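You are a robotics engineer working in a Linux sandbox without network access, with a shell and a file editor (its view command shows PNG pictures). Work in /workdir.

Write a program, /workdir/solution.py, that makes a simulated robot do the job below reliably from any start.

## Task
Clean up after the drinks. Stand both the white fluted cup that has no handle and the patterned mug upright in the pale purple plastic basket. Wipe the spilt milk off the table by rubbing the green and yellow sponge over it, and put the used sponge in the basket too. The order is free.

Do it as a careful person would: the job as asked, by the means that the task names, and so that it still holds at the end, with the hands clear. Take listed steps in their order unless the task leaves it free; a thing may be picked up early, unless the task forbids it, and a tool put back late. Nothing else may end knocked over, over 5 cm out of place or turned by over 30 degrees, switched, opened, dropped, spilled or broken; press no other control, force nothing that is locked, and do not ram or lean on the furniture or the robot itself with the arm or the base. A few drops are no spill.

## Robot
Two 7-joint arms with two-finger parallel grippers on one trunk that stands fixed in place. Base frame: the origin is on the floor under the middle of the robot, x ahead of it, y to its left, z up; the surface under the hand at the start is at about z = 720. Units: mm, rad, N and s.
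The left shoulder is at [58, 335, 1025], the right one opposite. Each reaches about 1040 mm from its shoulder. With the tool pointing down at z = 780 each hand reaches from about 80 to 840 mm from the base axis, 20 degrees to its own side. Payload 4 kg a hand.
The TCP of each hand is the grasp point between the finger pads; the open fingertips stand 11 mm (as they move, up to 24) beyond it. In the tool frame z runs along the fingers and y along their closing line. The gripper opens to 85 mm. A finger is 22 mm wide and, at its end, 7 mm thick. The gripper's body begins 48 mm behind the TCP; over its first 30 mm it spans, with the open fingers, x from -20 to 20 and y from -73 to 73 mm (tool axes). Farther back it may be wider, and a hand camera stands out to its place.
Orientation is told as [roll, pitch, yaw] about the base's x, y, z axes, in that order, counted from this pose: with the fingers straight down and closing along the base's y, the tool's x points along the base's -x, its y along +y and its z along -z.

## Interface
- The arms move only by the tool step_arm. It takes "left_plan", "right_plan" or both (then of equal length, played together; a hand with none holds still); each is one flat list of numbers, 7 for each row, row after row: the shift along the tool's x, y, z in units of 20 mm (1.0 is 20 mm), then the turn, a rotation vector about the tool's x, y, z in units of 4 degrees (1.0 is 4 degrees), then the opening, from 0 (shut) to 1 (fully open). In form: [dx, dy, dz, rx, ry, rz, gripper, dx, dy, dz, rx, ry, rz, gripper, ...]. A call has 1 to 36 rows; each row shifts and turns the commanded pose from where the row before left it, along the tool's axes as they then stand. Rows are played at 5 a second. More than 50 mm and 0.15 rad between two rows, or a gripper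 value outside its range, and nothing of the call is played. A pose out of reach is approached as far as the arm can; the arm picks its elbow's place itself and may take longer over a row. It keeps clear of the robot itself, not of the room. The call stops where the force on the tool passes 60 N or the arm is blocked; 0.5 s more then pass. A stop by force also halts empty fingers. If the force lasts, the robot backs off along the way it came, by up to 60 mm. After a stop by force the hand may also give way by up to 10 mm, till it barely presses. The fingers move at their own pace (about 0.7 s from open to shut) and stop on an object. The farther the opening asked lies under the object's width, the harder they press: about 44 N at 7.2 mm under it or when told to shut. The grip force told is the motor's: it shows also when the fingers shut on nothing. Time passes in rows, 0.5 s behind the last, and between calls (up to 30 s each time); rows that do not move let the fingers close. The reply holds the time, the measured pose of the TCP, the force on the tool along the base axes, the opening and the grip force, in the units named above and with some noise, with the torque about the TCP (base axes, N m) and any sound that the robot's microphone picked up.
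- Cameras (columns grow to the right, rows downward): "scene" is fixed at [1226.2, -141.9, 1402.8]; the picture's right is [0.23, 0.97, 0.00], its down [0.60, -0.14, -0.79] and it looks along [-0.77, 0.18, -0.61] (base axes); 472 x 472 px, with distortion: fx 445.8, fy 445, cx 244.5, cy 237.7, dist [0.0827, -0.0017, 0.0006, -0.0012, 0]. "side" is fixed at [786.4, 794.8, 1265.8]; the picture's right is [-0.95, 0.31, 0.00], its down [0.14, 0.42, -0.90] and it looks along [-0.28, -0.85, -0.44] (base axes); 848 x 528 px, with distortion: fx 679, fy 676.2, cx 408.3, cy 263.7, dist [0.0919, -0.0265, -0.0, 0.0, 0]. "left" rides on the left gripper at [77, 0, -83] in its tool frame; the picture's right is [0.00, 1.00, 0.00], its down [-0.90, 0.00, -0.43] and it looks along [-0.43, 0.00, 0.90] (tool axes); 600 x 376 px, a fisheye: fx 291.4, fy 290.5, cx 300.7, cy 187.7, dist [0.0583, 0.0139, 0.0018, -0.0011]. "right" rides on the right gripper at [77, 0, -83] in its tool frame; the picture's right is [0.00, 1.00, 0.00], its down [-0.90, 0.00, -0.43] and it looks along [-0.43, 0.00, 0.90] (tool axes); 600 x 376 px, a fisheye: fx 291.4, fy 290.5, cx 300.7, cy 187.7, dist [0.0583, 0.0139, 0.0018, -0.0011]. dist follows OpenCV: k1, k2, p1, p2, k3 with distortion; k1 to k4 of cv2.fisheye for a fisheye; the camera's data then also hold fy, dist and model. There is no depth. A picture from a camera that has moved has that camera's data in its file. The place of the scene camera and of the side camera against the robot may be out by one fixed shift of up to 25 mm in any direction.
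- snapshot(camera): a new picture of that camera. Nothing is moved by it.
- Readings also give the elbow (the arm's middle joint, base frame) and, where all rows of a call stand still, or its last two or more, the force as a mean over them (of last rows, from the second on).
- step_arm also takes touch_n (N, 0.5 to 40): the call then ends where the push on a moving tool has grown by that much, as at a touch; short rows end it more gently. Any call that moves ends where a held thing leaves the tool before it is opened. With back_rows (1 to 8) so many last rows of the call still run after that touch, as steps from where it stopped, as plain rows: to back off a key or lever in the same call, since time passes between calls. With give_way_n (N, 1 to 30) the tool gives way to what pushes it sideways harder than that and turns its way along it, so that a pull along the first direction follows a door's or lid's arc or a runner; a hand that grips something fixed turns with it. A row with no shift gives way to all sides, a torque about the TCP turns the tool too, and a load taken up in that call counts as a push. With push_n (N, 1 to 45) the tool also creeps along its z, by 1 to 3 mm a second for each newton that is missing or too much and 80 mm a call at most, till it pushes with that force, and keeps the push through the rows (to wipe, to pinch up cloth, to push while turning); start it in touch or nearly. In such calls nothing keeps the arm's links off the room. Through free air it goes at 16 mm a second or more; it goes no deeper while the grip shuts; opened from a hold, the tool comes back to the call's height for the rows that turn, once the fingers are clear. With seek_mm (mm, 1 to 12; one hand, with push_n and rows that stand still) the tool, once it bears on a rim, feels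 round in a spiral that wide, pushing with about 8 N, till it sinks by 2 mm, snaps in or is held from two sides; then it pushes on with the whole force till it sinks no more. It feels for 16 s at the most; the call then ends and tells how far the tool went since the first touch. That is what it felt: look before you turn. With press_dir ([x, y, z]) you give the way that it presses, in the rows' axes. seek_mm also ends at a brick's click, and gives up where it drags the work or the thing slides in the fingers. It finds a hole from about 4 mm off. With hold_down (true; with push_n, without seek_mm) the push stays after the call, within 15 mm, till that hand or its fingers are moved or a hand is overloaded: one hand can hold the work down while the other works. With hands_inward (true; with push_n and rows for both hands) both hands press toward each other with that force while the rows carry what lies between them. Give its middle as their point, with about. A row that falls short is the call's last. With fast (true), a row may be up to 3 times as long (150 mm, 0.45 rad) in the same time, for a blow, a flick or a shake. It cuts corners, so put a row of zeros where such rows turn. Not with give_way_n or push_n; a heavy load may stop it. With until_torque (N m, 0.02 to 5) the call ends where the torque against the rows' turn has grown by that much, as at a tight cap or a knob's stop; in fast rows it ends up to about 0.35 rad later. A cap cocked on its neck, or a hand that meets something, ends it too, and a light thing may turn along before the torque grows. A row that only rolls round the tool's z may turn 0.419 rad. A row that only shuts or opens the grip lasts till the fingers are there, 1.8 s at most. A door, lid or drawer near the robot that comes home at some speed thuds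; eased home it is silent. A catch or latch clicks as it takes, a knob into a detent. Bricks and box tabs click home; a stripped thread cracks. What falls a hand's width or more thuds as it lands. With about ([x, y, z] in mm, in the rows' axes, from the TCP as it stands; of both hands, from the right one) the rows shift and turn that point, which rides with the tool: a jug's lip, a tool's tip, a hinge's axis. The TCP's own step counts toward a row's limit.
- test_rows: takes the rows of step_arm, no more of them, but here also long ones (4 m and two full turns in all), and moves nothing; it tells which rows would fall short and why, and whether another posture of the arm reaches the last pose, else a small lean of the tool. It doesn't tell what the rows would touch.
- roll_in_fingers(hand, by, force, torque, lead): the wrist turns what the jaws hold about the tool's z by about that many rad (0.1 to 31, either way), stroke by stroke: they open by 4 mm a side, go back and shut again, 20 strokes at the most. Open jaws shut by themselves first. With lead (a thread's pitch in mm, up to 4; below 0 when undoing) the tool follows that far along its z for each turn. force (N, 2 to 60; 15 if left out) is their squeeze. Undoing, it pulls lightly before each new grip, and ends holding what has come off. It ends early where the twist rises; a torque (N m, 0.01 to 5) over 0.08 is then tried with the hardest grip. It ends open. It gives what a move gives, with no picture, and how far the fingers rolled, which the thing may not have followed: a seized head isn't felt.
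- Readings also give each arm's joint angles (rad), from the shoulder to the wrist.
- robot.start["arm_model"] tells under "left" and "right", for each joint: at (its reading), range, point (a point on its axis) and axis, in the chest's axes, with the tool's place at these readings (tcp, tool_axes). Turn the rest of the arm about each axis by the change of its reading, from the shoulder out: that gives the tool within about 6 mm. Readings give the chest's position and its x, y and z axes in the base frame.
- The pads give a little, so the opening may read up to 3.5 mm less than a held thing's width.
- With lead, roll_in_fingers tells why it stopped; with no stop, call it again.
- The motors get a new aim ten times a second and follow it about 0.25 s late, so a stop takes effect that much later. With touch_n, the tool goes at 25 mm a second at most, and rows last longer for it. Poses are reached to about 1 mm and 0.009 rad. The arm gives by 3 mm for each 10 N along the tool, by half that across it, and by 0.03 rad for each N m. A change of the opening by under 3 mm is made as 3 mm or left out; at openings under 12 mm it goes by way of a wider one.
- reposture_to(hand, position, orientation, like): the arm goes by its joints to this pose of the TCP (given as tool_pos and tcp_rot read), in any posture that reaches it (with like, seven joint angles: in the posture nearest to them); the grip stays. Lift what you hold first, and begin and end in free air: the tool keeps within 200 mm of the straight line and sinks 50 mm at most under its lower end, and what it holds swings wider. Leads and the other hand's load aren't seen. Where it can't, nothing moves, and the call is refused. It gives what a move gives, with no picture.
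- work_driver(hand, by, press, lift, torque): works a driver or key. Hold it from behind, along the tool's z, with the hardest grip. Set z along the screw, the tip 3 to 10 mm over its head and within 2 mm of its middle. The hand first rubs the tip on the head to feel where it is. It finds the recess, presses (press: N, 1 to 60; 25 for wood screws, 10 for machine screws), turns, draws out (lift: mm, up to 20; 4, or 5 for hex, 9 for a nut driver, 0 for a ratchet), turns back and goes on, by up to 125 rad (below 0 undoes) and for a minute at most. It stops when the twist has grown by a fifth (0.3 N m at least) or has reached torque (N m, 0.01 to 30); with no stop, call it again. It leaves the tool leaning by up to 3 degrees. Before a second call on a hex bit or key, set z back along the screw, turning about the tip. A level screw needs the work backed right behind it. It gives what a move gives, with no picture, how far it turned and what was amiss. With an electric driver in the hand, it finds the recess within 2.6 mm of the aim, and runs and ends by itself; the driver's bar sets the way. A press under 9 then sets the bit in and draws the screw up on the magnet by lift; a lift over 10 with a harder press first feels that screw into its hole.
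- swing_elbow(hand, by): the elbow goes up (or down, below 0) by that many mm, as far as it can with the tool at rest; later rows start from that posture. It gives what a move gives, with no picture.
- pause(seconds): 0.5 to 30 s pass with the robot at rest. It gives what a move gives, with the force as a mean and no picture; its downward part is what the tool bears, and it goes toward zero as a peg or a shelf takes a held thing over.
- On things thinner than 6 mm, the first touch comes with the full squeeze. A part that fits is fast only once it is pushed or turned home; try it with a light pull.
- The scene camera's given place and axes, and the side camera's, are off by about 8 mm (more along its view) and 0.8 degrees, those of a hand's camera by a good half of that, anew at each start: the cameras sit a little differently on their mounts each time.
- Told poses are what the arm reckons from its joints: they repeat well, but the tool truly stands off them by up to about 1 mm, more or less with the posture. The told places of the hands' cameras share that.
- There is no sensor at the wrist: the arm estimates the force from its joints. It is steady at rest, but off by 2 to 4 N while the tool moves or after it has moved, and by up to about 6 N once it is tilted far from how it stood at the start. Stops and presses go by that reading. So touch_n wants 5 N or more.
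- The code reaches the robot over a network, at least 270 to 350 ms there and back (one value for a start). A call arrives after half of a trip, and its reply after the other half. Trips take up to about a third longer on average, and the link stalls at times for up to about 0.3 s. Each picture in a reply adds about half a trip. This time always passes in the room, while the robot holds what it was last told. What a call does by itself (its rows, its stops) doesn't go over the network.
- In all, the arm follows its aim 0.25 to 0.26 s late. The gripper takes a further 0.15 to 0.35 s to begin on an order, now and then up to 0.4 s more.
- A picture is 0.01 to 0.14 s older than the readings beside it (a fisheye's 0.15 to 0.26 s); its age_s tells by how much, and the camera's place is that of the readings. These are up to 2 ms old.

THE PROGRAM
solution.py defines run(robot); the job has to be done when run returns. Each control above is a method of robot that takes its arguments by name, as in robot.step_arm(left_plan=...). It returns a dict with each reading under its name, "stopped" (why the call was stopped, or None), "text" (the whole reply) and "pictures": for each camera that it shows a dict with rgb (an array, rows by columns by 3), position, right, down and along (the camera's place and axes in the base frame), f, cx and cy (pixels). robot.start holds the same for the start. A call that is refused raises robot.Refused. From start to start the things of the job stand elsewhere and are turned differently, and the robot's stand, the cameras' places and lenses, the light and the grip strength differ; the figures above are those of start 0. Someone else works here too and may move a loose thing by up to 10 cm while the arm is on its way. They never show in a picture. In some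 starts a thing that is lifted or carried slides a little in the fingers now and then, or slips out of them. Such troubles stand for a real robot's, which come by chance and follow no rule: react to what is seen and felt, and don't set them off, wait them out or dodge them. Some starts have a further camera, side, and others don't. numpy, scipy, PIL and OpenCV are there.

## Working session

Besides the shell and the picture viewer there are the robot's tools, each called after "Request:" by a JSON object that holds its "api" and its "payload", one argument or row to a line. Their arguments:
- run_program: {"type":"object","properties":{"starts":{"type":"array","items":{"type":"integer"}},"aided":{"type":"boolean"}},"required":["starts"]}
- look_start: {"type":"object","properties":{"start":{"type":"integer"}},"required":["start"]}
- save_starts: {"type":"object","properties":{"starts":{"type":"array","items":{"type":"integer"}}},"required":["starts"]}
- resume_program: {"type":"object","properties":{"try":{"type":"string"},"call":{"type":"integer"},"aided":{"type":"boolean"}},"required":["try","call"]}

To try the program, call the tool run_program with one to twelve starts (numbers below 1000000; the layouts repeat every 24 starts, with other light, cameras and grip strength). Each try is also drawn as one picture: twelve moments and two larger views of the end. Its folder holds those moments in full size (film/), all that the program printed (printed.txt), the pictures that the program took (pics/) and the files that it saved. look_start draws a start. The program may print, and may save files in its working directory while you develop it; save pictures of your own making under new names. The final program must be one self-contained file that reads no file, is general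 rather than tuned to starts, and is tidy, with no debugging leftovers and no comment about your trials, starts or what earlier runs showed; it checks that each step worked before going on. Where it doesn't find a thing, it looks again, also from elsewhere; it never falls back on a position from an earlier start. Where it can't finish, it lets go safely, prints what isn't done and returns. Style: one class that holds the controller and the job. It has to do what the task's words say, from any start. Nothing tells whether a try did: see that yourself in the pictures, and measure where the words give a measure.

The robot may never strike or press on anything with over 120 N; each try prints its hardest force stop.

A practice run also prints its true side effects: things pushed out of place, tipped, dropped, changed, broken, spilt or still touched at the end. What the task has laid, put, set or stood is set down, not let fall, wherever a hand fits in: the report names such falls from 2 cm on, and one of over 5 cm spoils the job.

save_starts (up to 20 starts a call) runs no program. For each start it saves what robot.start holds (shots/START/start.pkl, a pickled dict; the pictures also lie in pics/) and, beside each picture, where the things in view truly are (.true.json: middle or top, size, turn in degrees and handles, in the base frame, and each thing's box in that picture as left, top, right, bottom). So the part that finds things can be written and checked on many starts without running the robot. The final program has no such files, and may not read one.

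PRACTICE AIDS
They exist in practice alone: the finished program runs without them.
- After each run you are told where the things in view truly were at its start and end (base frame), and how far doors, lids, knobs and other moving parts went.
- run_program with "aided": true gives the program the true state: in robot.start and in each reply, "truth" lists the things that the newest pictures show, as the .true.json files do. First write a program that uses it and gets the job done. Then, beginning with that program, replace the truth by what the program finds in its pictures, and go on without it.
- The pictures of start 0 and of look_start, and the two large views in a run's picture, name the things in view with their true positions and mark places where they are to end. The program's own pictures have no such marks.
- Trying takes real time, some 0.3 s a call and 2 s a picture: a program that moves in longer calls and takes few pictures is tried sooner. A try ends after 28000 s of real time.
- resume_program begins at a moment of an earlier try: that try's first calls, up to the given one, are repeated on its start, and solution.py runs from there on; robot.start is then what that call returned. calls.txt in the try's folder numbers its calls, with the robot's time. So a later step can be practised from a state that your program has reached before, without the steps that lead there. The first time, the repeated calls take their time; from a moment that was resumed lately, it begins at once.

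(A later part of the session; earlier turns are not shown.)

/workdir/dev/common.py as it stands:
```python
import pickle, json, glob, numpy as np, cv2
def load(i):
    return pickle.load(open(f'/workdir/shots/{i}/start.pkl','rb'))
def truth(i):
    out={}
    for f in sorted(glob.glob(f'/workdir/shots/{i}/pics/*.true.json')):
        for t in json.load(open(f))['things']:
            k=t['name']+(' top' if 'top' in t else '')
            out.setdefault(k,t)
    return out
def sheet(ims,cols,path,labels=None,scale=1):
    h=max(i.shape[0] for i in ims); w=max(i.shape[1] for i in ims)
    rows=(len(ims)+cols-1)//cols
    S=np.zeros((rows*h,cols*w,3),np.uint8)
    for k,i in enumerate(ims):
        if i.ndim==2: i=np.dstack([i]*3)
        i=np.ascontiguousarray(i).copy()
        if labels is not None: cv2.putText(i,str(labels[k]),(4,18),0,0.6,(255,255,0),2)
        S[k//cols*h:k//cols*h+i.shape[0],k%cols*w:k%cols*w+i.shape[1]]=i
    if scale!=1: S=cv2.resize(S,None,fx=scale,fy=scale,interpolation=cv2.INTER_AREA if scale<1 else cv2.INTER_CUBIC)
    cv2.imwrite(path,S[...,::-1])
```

View /workdir/dev/scene0.png

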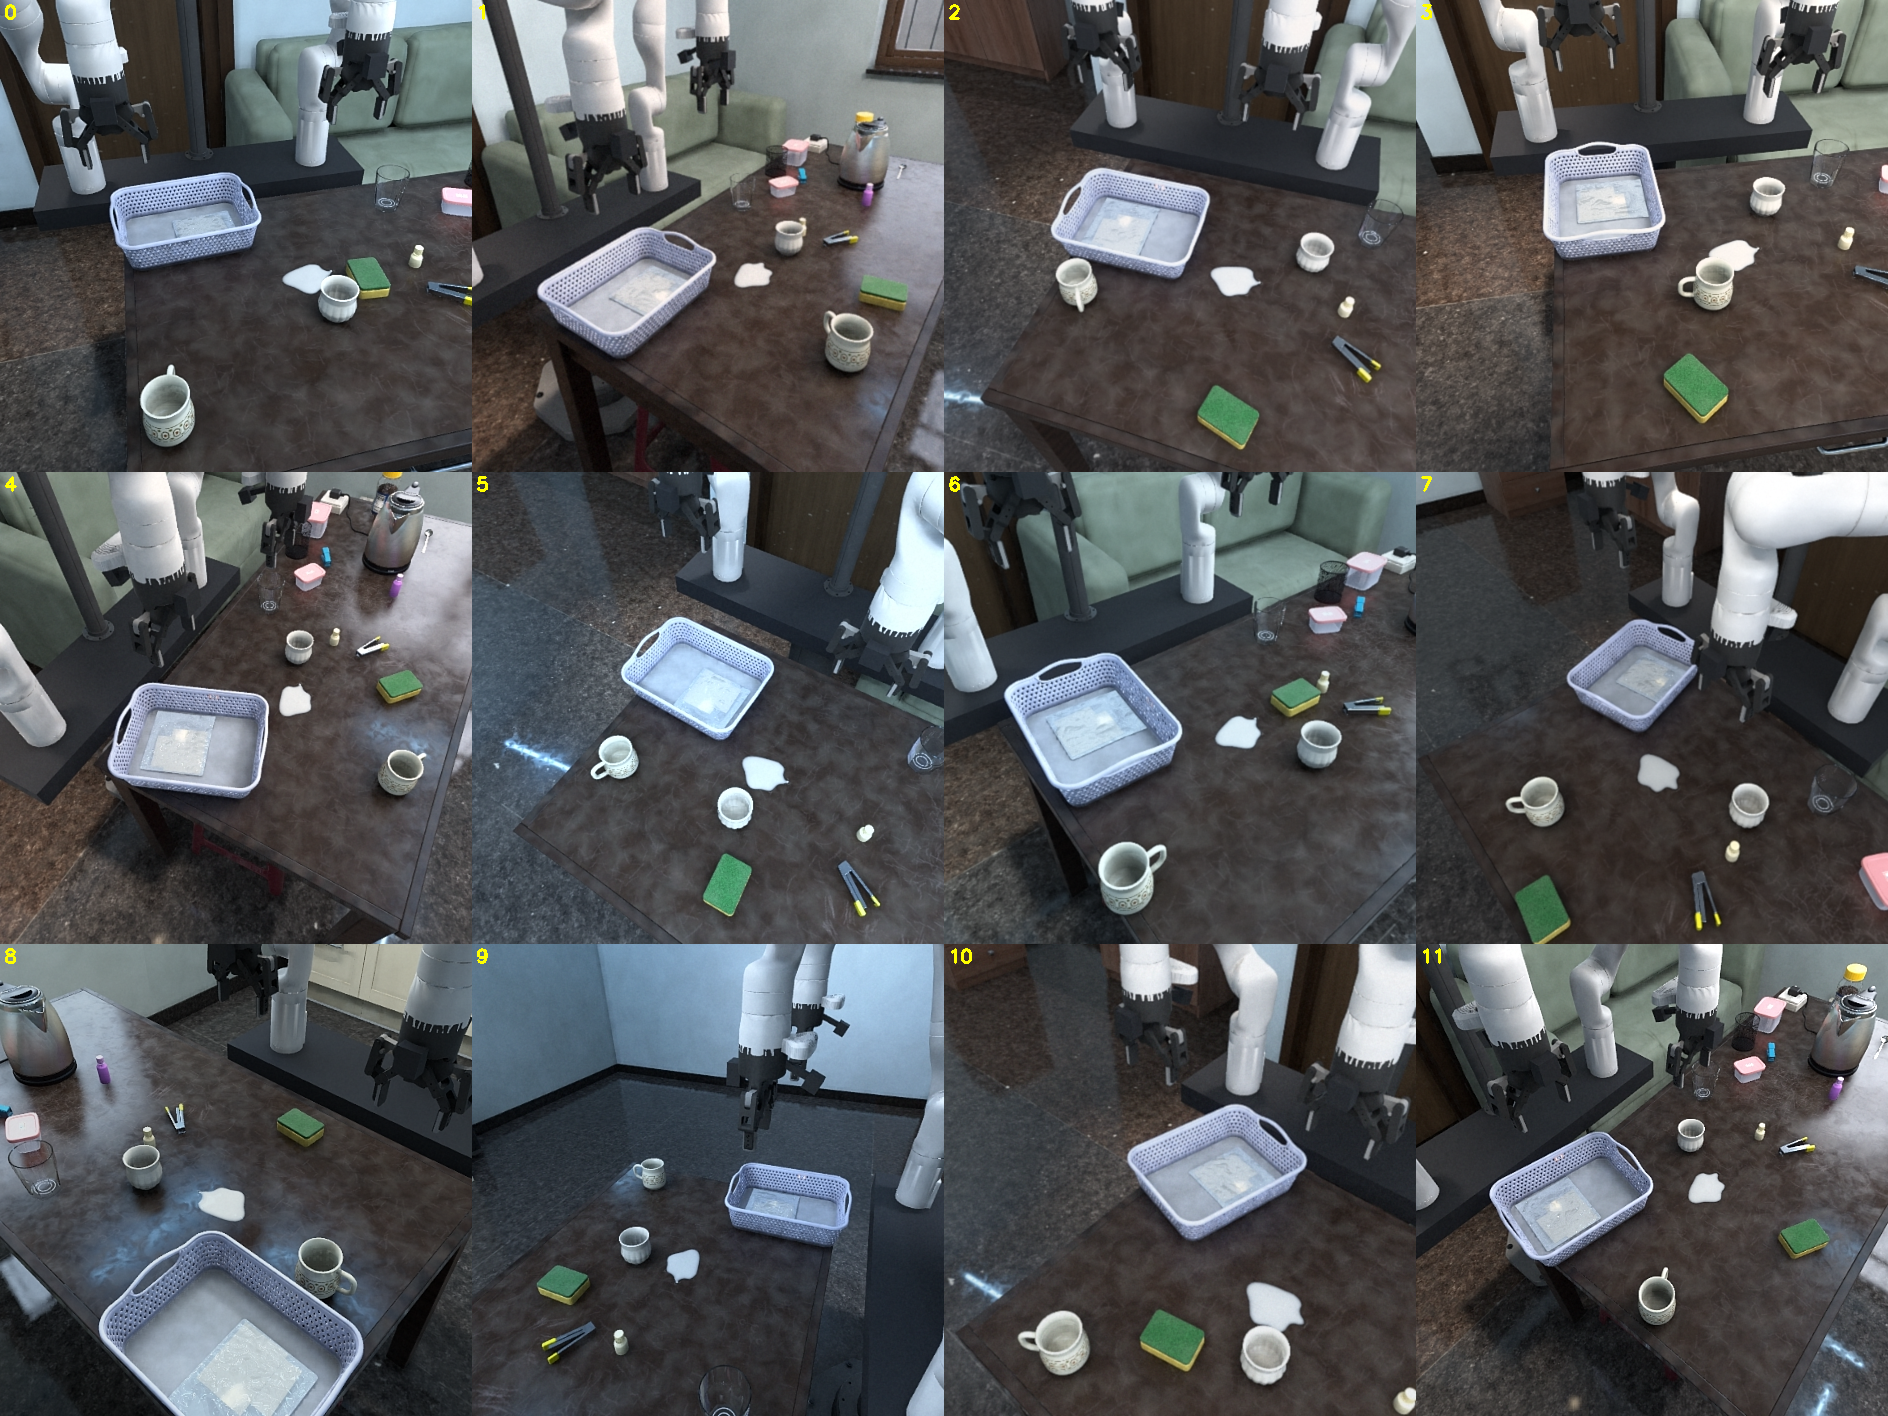

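View /workdir/dev/scene1.png

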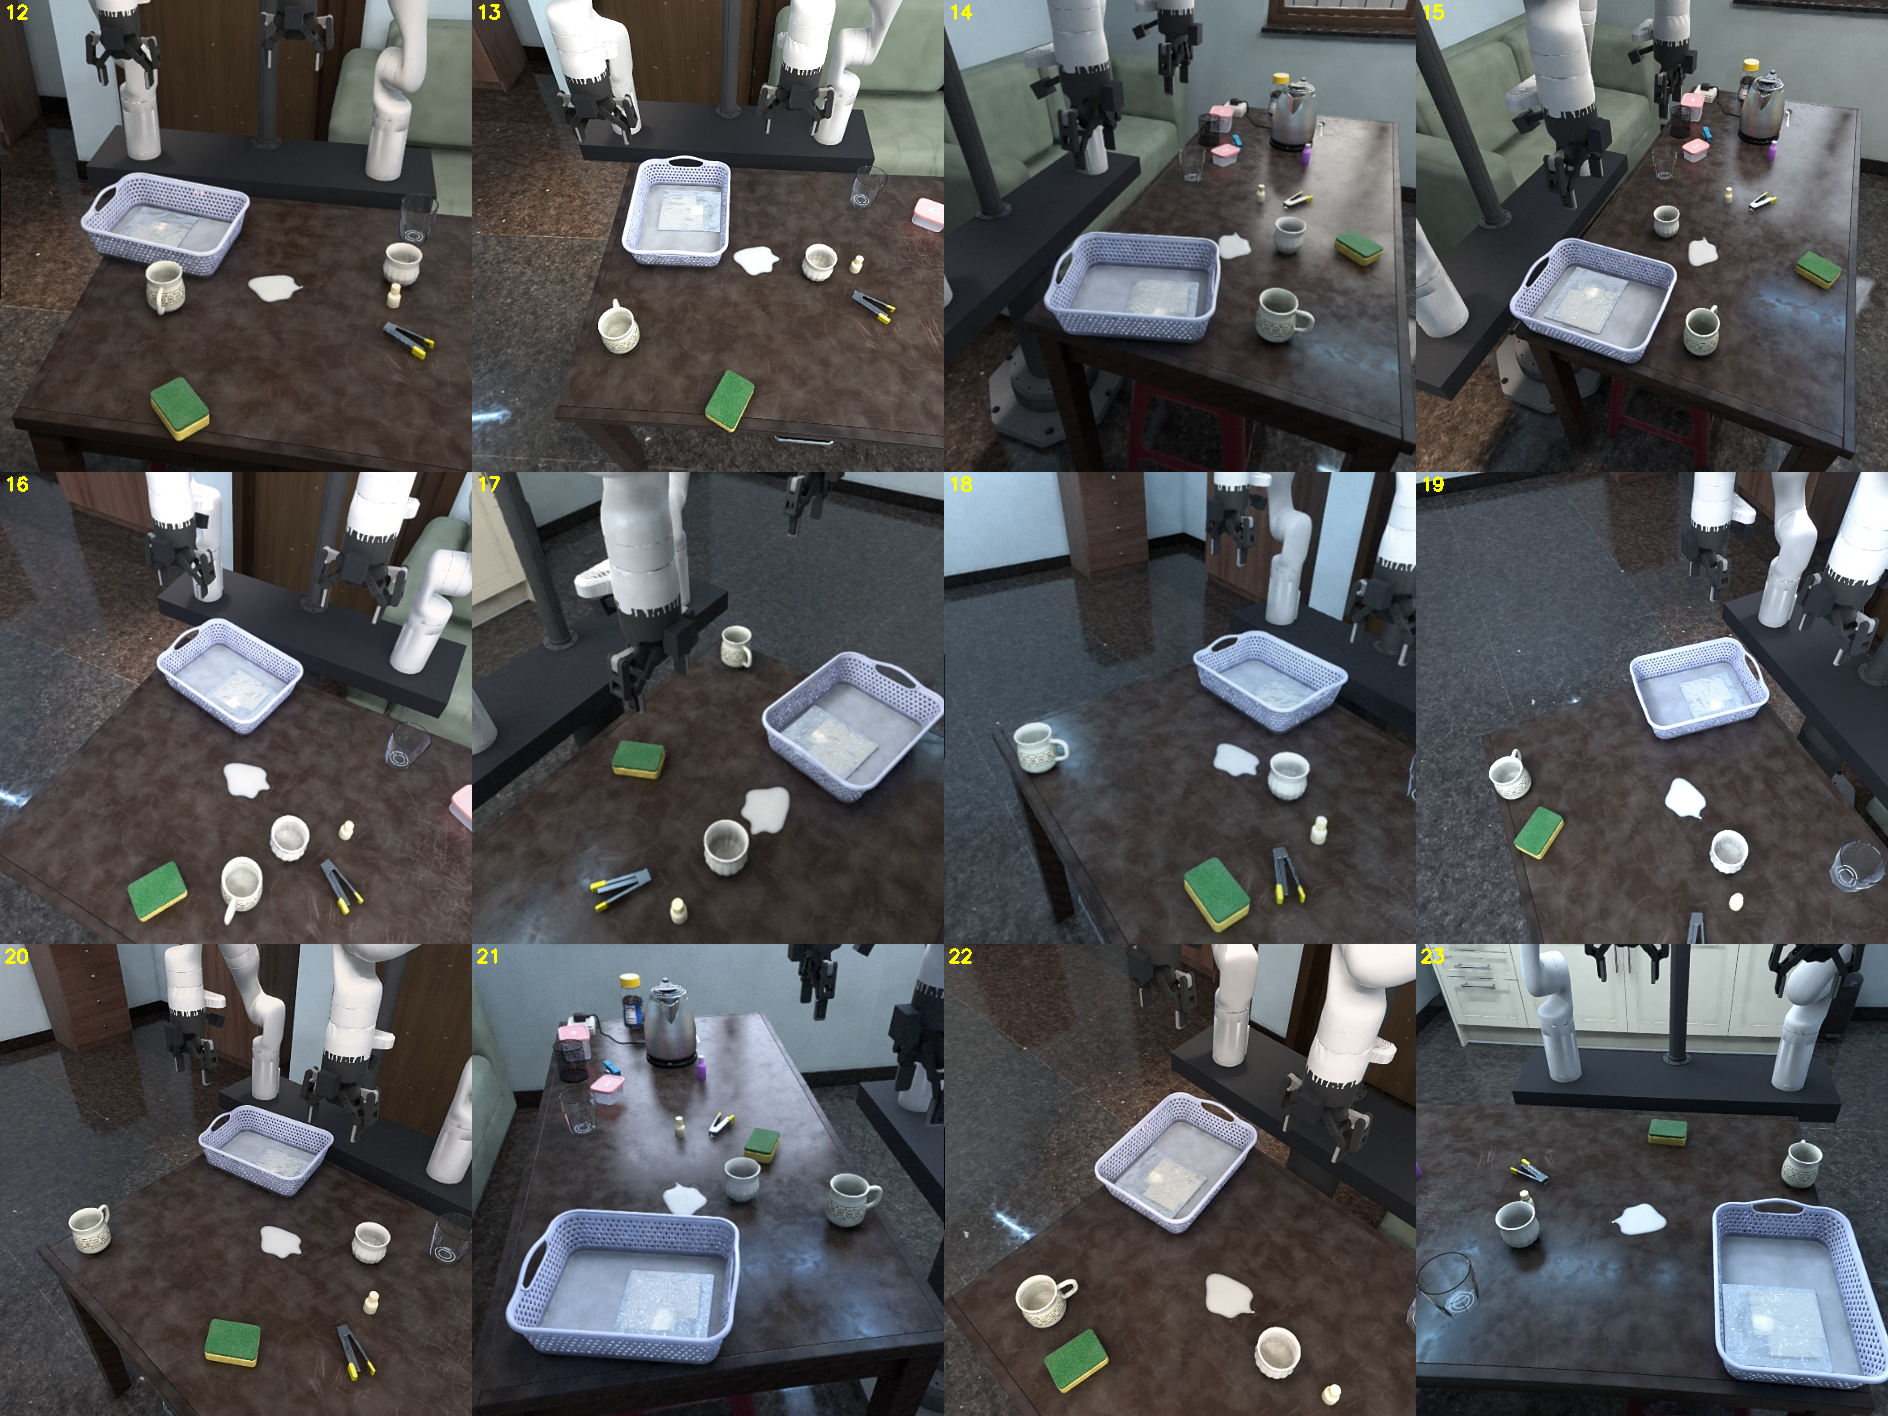

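```bash
cd /workdir/dev; python3 -c "
from common import *
ims=[];l=[]
for i in [1,2,8,9,13,18,19,21,23]:
    for c in ('right','left'):
        ims.append(load(i)['pictures'][c]['rgb']); l.append(f'{i}{c}')
sheet(ims[:12],3,'hand0.png',l)
for i in range(40):
    s=load(i); print(i,s['left_tool_pos'],s['left_tcp_rot'],s['right_tool_pos'],s['right_tcp_rot'],s['chest position'],s['left_joint angles'],s['right_joint angles'], s['pictures']['left']['f']) if i<24 else None
"
```

```text
0 [487.8, 240.3, 1061.2] [0.0, -0.002, 0.0] [503.9, -203.3, 1035.5] [0.0, 0.0, 0.0] [-0.0, 0.0, 1024.9] [-0.298, 0.401, -0.757, 1.421, 0.274, 1.428, 2.684] [-0.216, 0.494, -0.801, 1.4, 0.353, 1.396, 2.559] 291.4
1 [409.5, 208.8, 1092.5] [0.0, 0.0, 0.0] [501.8, -207.0, 1034.4] [0.0, 0.002, 0.0] [0.2, 0.3, 1024.7] [0.024, 0.157, -0.367, 1.548, 0.056, 1.445, 2.749] [-0.237, 0.49, -0.815, 1.412, 0.354, 1.391, 2.56] 291.4
2 [431.5, 158.9, 1082.8] [0.0, 0.0, 0.0] [425.5, -174.3, 1096.3] [0.002, 0.0, 0.0] [0.0, -0.0, 1024.9] [-0.154, 0.333, -0.824, 1.449, 0.244, 1.466, 2.473] [-0.286, 0.332, -0.969, 1.445, 0.272, 1.504, 2.468] 291.4
3 [505.6, 199.5, 1055.1] [0.0, 0.0, 0.002] [425.2, -175.5, 1094.3] [0.0, 0.0, 0.0] [0.0, -0.0, 1024.8] [-0.22, 0.497, -0.84, 1.339, 0.365, 1.461, 2.545] [-0.265, 0.316, -0.92, 1.456, 0.251, 1.494, 2.492] 291.4
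4 [430.8, 162.2, 1057.4] [0.0, 0.0, 0.004] [408.7, -210.4, 1102.7] [0.0, 0.0, 0.0] [-0.2, -0.0, 1024.9] [-0.297, 0.415, -1.063, 1.52, 0.365, 1.421, 2.354] [-0.59, 0.353, -1.286, 1.508, 0.339, 1.532, 2.449] 291.4
5 [502.0, 207.7, 1059.0] [0.0, 0.0, 0.002] [401.9, -223.9, 1104.1] [0.0, 0.0, 0.0] [-0.0, -0.0, 1024.8] [-0.244, 0.482, -0.843, 1.349, 0.356, 1.464, 2.562] [-0.705, 0.459, -1.532, 1.531, 0.459, 1.59, 2.328] 291.4
6 [432.5, 155.6, 1135.4] [0.0, 0.0, 0.0] [394.2, -236.5, 1139.7] [0.0, -0.002, 0.002] [-0.1, -0.0, 1024.9] [0.115, 0.264, -0.445, 1.292, 0.112, 1.611, 2.599] [-0.775, 0.429, -1.592, 1.452, 0.435, 1.686, 2.377] 291.4
7 [513.2, 276.1, 1051.6] [0.0, 0.0, 0.002] [440.9, -129.5, 1114.6] [0.0, 0.0, 0.004] [0.1, 0.3, 1025.0] [-0.572, 0.686, -1.335, 1.372, 0.663, 1.58, 2.45] [0.091, 0.332, -0.579, 1.293, 0.18, 1.567, 2.499] 291.4
8 [491.5, 231.3, 1038.7] [0.0, 0.0, 0.0] [436.9, -143.1, 1061.7] [0.0, 0.0, 0.0] [-0.1, 0.2, 1024.7] [-0.222, 0.408, -0.665, 1.459, 0.253, 1.36, 2.686] [0.005, 0.333, -0.637, 1.475, 0.199, 1.398, 2.492] 291.4
9 [427.1, 170.7, 1128.7] [0.0, -0.002, 0.0] [424.3, -177.2, 1140.5] [0.0, 0.0, 0.0] [0.1, -0.0, 1024.6] [0.003, 0.246, -0.543, 1.349, 0.126, 1.581, 2.609] [-0.094, 0.25, -0.661, 1.321, 0.152, 1.62, 2.597] 291.4
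10 [449.2, 97.6, 1066.4] [0.0, 0.0, 0.0] [484.9, -245.5, 1051.0] [0.0, -0.002, 0.0] [-0.0, 0.1, 1024.9] [0.272, 0.375, -0.396, 1.36, 0.143, 1.435, 2.478] [-0.49, 0.515, -1.115, 1.456, 0.463, 1.454, 2.517] 291.4
11 [514.9, 175.0, 1041.7] [-0.001, -0.002, 0.002] [437.3, -142.1, 1116.3] [0.0, 0.0, 0.0] [0.0, -0.3, 1024.9] [-0.185, 0.567, -0.906, 1.316, 0.44, 1.461, 2.452] [0.051, 0.311, -0.59, 1.316, 0.171, 1.566, 2.522] 291.4
12 [361.5, 104.8, 1142.8] [0.0, 0.0, 0.0] [397.7, -230.5, 1096.9] [0.002, -0.002, 0.003] [-0.1, 0.1, 1024.8] [0.651, 0.148, 0.016, 1.386, -0.002, 1.607, 2.505] [-0.724, 0.316, -1.34, 1.571, 0.309, 1.497, 2.519] 291.4
13 [436.1, 145.7, 1047.1] [0.0, 0.0, 0.002] [488.1, -238.6, 1042.1] [0.0, -0.002, 0.002] [-0.2, -0.0, 1024.7] [-0.065, 0.358, -0.733, 1.515, 0.243, 1.361, 2.452] [-0.421, 0.487, -0.995, 1.464, 0.408, 1.41, 2.559] 291.4
14 [431.7, 157.5, 1097.5] [0.0, 0.001, 0.002] [421.3, -184.8, 1072.5] [0.0, 0.0, 0.0] [0.0, -0.0, 1024.8] [0.059, 0.274, -0.51, 1.41, 0.133, 1.494, 2.58] [-0.344, 0.325, -0.988, 1.536, 0.272, 1.426, 2.48] 291.4
15 [426.9, 170.6, 1106.0] [0.0, -0.002, 0.0] [408.6, -211.4, 1134.6] [0.002, -0.002, 0.0] [-0.0, 0.0, 1025.0] [-0.059, 0.26, -0.627, 1.415, 0.152, 1.513, 2.581] [-0.396, 0.218, -0.92, 1.417, 0.173, 1.588, 2.634] 291.4
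16 [413.0, 202.4, 1123.6] [0.0, 0.0, 0.0] [440.0, -136.7, 1066.1] [-0.002, -0.002, 0.002] [0.0, 0.1, 1024.8] [-0.185, 0.197, -0.663, 1.433, 0.12, 1.552, 2.67] [-0.024, 0.36, -0.716, 1.445, 0.239, 1.424, 2.447] 291.4
17 [468.0, 275.9, 1092.7] [0.0, 0.0, 0.0] [505.1, -200.6, 1045.5] [0.0, 0.0, 0.0] [-0.0, 0.2, 1024.8] [-0.461, 0.34, -0.848, 1.414, 0.255, 1.501, 2.766] [-0.209, 0.49, -0.803, 1.368, 0.349, 1.426, 2.559] 291.4
18 [464.8, 281.4, 1033.9] [0.0, 0.0, 0.002] [429.7, -163.6, 1061.5] [-0.002, 0.002, -0.002] [-0.0, -0.0, 1024.7] [-0.188, 0.284, -0.405, 1.59, 0.115, 1.292, 2.908] [-0.122, 0.318, -0.745, 1.518, 0.216, 1.393, 2.503] 291.4
19 [359.8, 111.9, 1143.4] [0.0, -0.002, 0.002] [421.4, -182.6, 1087.3] [0.002, 0.002, 0.0] [-0.1, -0.0, 1024.7] [0.517, 0.138, -0.133, 1.398, 0.019, 1.604, 2.494] [-0.302, 0.305, -0.932, 1.492, 0.244, 1.468, 2.508] 291.4
20 [499.5, 214.5, 1049.2] [0.0, -0.002, 0.0] [519.7, -158.4, 1037.0] [0.0, 0.0, 0.0] [-0.1, 0.1, 1024.7] [-0.244, 0.464, -0.799, 1.391, 0.332, 1.422, 2.592] [-0.051, 0.539, -0.709, 1.292, 0.344, 1.433, 2.51] 291.4
21 [403.8, 220.4, 1087.0] [0.0, 0.0, 0.0] [426.1, -173.1, 1074.0] [0.0, 0.0, -0.002] [-0.1, 0.1, 1024.8] [-0.269, 0.169, -0.682, 1.581, 0.106, 1.429, 2.721] [-0.216, 0.312, -0.846, 1.508, 0.234, 1.428, 2.501] 291.4
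22 [433.1, 155.7, 1059.7] [0.0, -0.001, 0.003] [410.8, -207.3, 1110.0] [0.002, 0.0, 0.0] [-0.2, -0.1, 1024.9] [-0.269, 0.424, -1.052, 1.501, 0.37, 1.429, 2.342] [-0.569, 0.358, -1.281, 1.477, 0.342, 1.557, 2.443] 291.4
23 [394.9, 237.7, 1133.5] [0.0, -0.002, 0.002] [366.6, -84.3, 1142.0] [0.0, 0.0, -0.002] [0.1, -0.1, 1024.7] [2.272, -0.522, 1.347, 1.525, 0.515, 1.721, 2.265] [0.691, 0.188, 0.026, 1.34, -0.005, 1.613, 2.473] 291.4
```

View /workdir/dev/hand0.png

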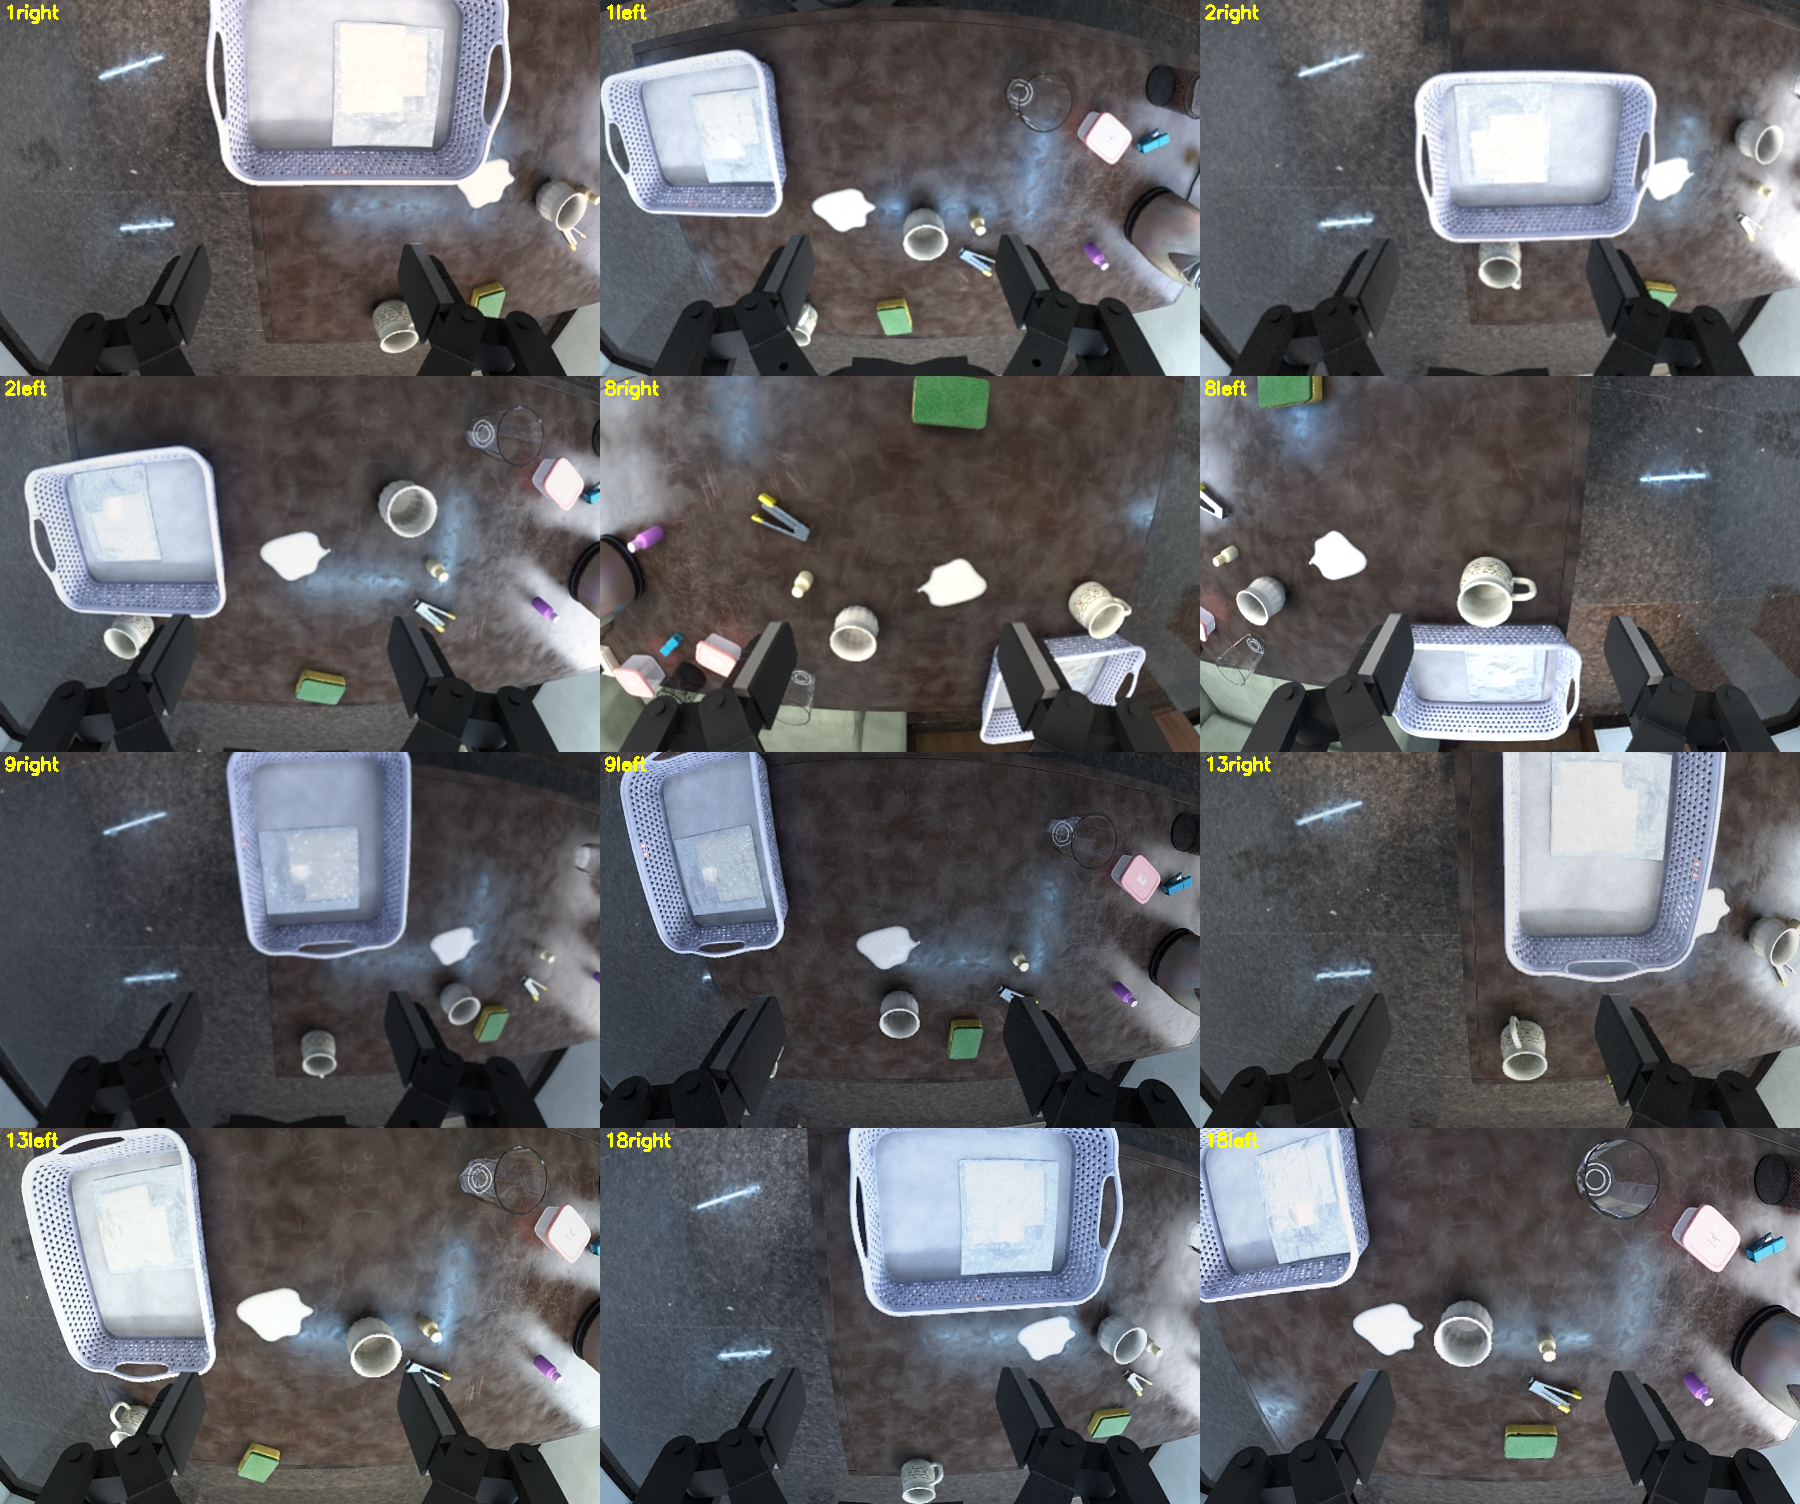

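```bash
cd /workdir/dev; cat > lab.py <<'E'
import numpy as np, pickle, time
from scipy.spatial.transform import Rotation as Rot
R0=np.diag([-1.,1,-1])
def rot(v): return Rot.from_rotvec(v).as_matrix()
def rz(a): return rot([0,0,a])
def hand_rot(az,tilt,spin=0.):
    """fingers lean by tilt toward azimuth az; spin 0: camera on the far/upper side"""
    return rz(az)@rot([0,-tilt,0])@rz(np.pi+spin)@R0
class Lab:
    def __init__(s,robot):
        s.r=robot; s.last=robot.start; s.grip={'left':1.,'right':1.}; s.pics=[]
    def pose(s,h):
        return np.array(s.last[h+'_tool_pos']), Rot.from_euler('xyz',s.last[h+'_tcp_rot']).as_matrix()@R0
    def rows(s,h,p1,R1,step=40.,turn=0.14,via=None,start=None):
        p,R=start or s.pose(h)
        rv=Rot.from_matrix(R1@R.T).as_rotvec()
        n=max(1,int(np.ceil(max(np.linalg.norm(p1-p)/step,np.linalg.norm(rv)/turn))))
        out=[];pp,Rp=p,R
        for i in range(1,n+1):
            pi=p+(p1-p)*i/n; Ri=rot(rv*i/n)@R
            out.append([*(Rp.T@(pi-pp)/20),*(Rot.from_matrix(Rp.T@Ri).as_rotvec()/np.radians(4)),s.grip[h]])
            pp,Rp=pi,Ri
        return out
    def play(s,h,rows,**kw):
        for i in range(0,len(rows),36):
            t=time.time()
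            r=s.r.step_arm(**{h+'_plan':[float(x) for x in np.ravel(rows[i:i+36])]},**kw)
            s.last={**s.last,**r}
            print(h,len(rows[i:i+36]),'rows t',r['time'],'pos',r[h+'_tool_pos'],'F',r[h+'_contact_force'],'gap',r[h+'_finger_gap'],r[h+'_gripper_force'],'q',r[h+'_joint angles'],'stop',r['stopped'],'pics',list(r.get('pictures',{})),'real %.1f'%(time.time()-t))
            if r['stopped']: print(r['text']); break
        return r
    def move(s,h,p,R=None,step=40.,**kw):
        if R is None: R=s.pose(h)[1]
        return s.play(h,s.rows(h,np.array(p,float),R,step),**kw)
    def set_grip(s,h,mm):
        s.grip[h]=mm/85.
        return s.play(h,[[0,0,0,0,0,0,s.grip[h]]]*3)
    def snap(s,c,tag=''):
        t=time.time()
        r=s.r.snapshot(camera=c); s.last={**s.last,**r}
        p=dict(r['pictures'][c]); p['tag']=tag; p['cam']=c; p['truth']=r.get('truth')
        for h in('left','right'): p[h]=s.pose(h); p[h+'_gap']=s.last[h+'_finger_gap']
        s.pics.append(p); print('snap',len(s.pics)-1,c,tag,'real %.1f'%(time.time()-t))
        return r
    def save(s): pickle.dump(s.pics,open('lab.pkl','wb'))
    def cam_at(s,h,pos,R,**kw):
        return s.move(h,np.array(pos)-R@np.array([77.,0,-83]),R,**kw)
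E
cat lab.py > ../solution.py; cat >> ../solution.py <<'E'
def run(robot):
    L=Lab(robot); d=np.radians
    print([a for a in dir(robot) if not a.startswith('_')])
    r=L.move('left',[480,330,1080],rz(d(90))@R0); print(r['text']); print(r.keys())
    L.move('right',[480,-330,1080],rz(d(-90))@R0)
    L.move('left',[560,250,1080],hand_rot(0,d(25)))
    L.move('right',[560,-200,1080],hand_rot(0,d(25)))
    r=L.snap('left','survey'); print(r['text']); print(r.keys())
    L.snap('right','survey'); L.snap('side'); L.snap('scene')
    for p in ([1000,250,800],[700,250,800],[600,-400,800]):
        try:
            r=robot.test_rows(left_plan=[float(x) for x in np.ravel(L.rows('left',np.array(p,float),hand_rot(0,d(10))))]); print({k:v for k,v in r.items()})
        except robot.Refused as e: print('refused',e)
    L.move('right',[400,-480,1100],hand_rot(0,d(0)))
    cup=np.array([665,170,795.])
    for az,tilt,dist in((0,25,60),(0,0,60),(0,0,130),(0,60,110),(-30,80,130)):
        R=hand_rot(d(az),d(tilt)); L.move('left',cup-R[:,2]*dist+[0,0,25*(tilt>70)],R); L.snap('left','cup')
    L.snap('side');L.snap('scene')
    L.move('left',[500,170,950],hand_rot(0,d(25)));L.snap('left','milk')
    L.move('left',[400,480,1100],hand_rot(0,0))
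    L.move('right',[500,-250,1000],hand_rot(0,0))
    mug=np.array([812,-173,806.])
    for az,tilt,dist in((10,25,60),(10,25,130),(10,50,100),(40,80,130)):
        R=hand_rot(d(az),d(tilt)); L.move('right',mug-R[:,2]*dist+[0,0,25*(tilt>70)],R); L.snap('right','mug')
    L.snap('side');L.snap('scene')
    L.move('right',[600,-200,1000],hand_rot(0,0))
    for p,az,tilt in(([330,-90,1050],0,25),([500,-90,1000],0,0),([400,-250,1000],0,0),([400,50,1000],0,0)):
        L.cam_at('right',np.array(p)+[0,0,80],hand_rot(d(az),d(tilt))); L.snap('right','basket')
    L.save()
E
```

```text
(no output)
```

Request:
{"api": "run_program", "payload": {
  "starts": [0],
  "aided": true
}}

```text
start 0: the program ran to its end; ended at 76 s after 47 calls; force stops 0; side effects: sponge was laid on the spill, not wiped over it; picture: runs/003_start0/film.png
truly, at the start (base frame, mm): white fluted cup middle [665.0, 170.0, 757.0], turned 175.0 degrees; plastic basket top [328.0, -89.0, 723.0], turned 4.0 degrees; patterned mug middle [812.0, -173.0, 763.0], turned 169.0 degrees; sponge middle [595.0, 269.0, 736.0]; plastic basket middle [328.0, -89.0, 771.0], turned 4.0 degrees; tiny off-white bottle cap middle [565.0, 400.0, 764.0], turned 90.0 degrees; tiny off-white bottle middle [565.0, 400.0, 744.0], turned 90.0 degrees; zip bag middle [347.0, -40.0, 726.0], its own corners [[254.0, 29.0, 727.0], [264.0, -122.0, 726.0], [435.0, -110.0, 724.0], [423.0, 42.0, 725.0]], 100% lying open; large paper tissue middle [323.0, -65.0, 725.0], its own corners [[260.0, -27.0, 727.0], [269.0, -114.0, 726.0], [386.0, -102.0, 725.0], [377.0, -15.0, 724.0]], 100% lying open; drinking glass middle [330.0, 450.0, 772.0], turned 90.0 degrees; small paper tissue middle [312.0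, -22.0, 724.0], its own corners [[265.0, 5.0, 725.0], [274.0, -59.0, 724.0], [359.0, -49.0, 724.0], [351.0, 16.0, 724.0]], 100% lying open; steel stapler middle [664.0, 426.0, 729.0], turned 65.0 degrees; steel stapler arm middle [678.0, 419.0, 728.0], turned to -0.0 degrees (shut 0.0, open 13.0)
truly, at the end (base frame, mm): white fluted cup middle [665.0, 170.0, 757.0], turned 175.0 degrees; plastic basket top [328.0, -89.0, 723.0], turned 4.0 degrees; patterned mug middle [812.0, -173.0, 763.0], turned 169.0 degrees; sponge middle [595.0, 269.0, 736.0]; plastic basket middle [328.0, -89.0, 771.0], turned 4.0 degrees; tiny off-white bottle cap middle [565.0, 400.0, 764.0], turned 90.0 degrees; tiny off-white bottle middle [565.0, 400.0, 744.0], turned 90.0 degrees; steel stapler middle [664.0, 426.0, 729.0], turned 65.0 degrees; steel stapler arm middle [678.0, 419.0, 728.0], turned to -0.0 degrees (shut 0.0, open 13.0); small paper tissue middle [312.0, -22.0, 724.0], its own corners [[265.0, 5.0, 725.0], [274.0, -59.0, 724.0], [359.0, -49.0, 724.0], [351.0, 16.0, 724.0]], 100% lying open; zip bag middle [347.0, -40.0, 726.0], its own corners [[254.0, 29.0, 727.0], [264.0, -122.0, 726.0], [435.0, -110.0, 724.0], [423.0, 42.0, 725.0]], 100% lying open; large paper tissue middle [323.0, -65.0, 725.0], its own corners [[260.0, -27.0, 727.0], [269.0, -114.0, 726.0], [386.0, -102.0, 725.0], [377.0, -15.0, 724.0]], 100% lying open; table cutlery drawer middle [766.0, 260.0, 621.0], slid to 0.0 (shut 0.0, open 280.0); drinking glass middle [330.0, 450.0, 772.0], turned 90.0 degrees; small pink-lidded box lid middle [390.0, 620.0, 761.0], turned 62.0 degrees; small pink-lidded box middle [390.0, 620.0, 741.0], turned 62.0 degrees
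truly, parts that move: steel stapler arm turns from 0 (shut) to 13 (open) degrees: -0 at the start, -0 to -0 on the way, -0 at the end; table cutlery drawer slides from 0 (shut) to 280 (open) mm: 0 at the start, 0 to 0 on the way, 0 at the end
 pics [] real 2.9
snap 7 left cup real 1.1
left 5 rows t 36.9 pos [554.9, 233.8, 842.3] F [3.3, 1.1, -4.6] gap 85.1 0.0 q [-0.73, 1.396, -0.585, 2.429, 0.745, -1.321, 0.859] stop None pics [] real 5.2
snap 8 left cup real 1.1
snap 9 side  real 1.1
snap 10 scene  real 0.8
left 8 rows t 40.2 pos [546.9, 225.7, 857.0] F [2.4, 2.2, -4.3] gap 85.1 0.1 q [-0.752, 1.379, -0.86, 2.532, 0.328, -1.269, 1.047] stop None pics [] real 1.5
snap 11 left milk real 0.9
left 10 rows t 42.0 pos [547.2, 226.2, 858.0] F [2.2, 0.4, -1.7] gap 85.1 0.0 q [-0.803, 1.436, -0.939, 2.531, 0.284, -1.229, 1.147] stop None pics [] real 1.3
right 7 rows t 45.1 pos [499.2, -251.3, 1001.4] F [0.1, -0.2, -0.7] gap 85.1 0.0 q [0.154, 0.367, -0.031, 1.55, 0.014, 1.223, -0.188] stop None pics [] real 2.7
right 9 rows t 47.7 pos [787.7, -175.5, 861.1] F [0.1, -0.9, 0.6] gap 85.1 0.0 q [0.194, 0.913, -0.042, 1.124, 0.075, 0.668, -0.086] stop None pics [] real 2.4
snap 12 right mug real 0.9
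right 2 rows t 50.3 pos [758.1, -182.2, 922.8] F [-0.1, 0.1, 0.5] gap 85.1 0.1 q [0.188, 0.771, -0.047, 1.206, 0.072, 0.726, -0.086] stop None pics [] real 1.7
snap 13 right mug real 1.0
right 4 rows t 53.1 pos [736.2, -186.2, 870.1] F [-0.7, -0.6, 0.3] gap 85.1 0.1 q [0.316, 0.745, 0.134, 1.833, 0.082, -0.302, -0.169] stop None pics [] real 1.9
snap 14 right mug real 0.9
right 6 rows t 55.9 pos [713.6, -255.2, 854.6] F [-0.2, -0.3, 0.6] gap 85.1 0.1 q [-0.34, 1.103, -0.086, 1.845, 1.033, -1.229, -0.131] stop None pics [] real 2.0
snap 15 right mug real 1.3
snap 16 side  real 1.1
snap 17 scene  real 0.8
right 11 rows t 62.4 pos [599.2, -201.0, 999.1] F [-0.5, -0.1, -0.5] gap 85.1 0.0 q [0.607, 0.689, 0.756, 1.157, 2.691, -1.452, -3.061] stop None pics [] real 4.2
right 9 rows t 67.8 pos [304.7, -93.8, 1022.6] F [0.0, -0.5, -0.3] gap 85.1 0.1 q [1.716, 1.384, 2.653, 2.091, 2.135, -1.984, -2.477] stop None pics [] real 4.6
snap 18 right basket real 1.1
right 4 rows t 70.1 pos [423.8, -90.3, 996.8] F [-0.1, -1.1, -0.3] gap 85.1 0.1 q [1.379, 1.042, 1.897, 1.616, 2.14, -1.831, -2.744] stop None pics [] real 1.5
snap 19 right basket real 0.9
right 5 rows t 72.6 pos [322.8, -249.5, 995.8] F [-0.4, -0.9, -0.3] gap 85.1 0.1 q [1.445, 0.85, 2.143, 2.079, 2.447, -1.609, -2.269] stop None pics [] real 1.8
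snap 20 right basket real 0.9
right 8 rows t 75.7 pos [321.8, 47.9, 994.5] F [0.7, -0.1, -1.7] gap 85.1 0.0 q [1.658, 1.222, 2.075, 1.539, 1.958, -2.051, -3.063] stop None pics [] real 2.5
snap 21 right basket real 1.0
```

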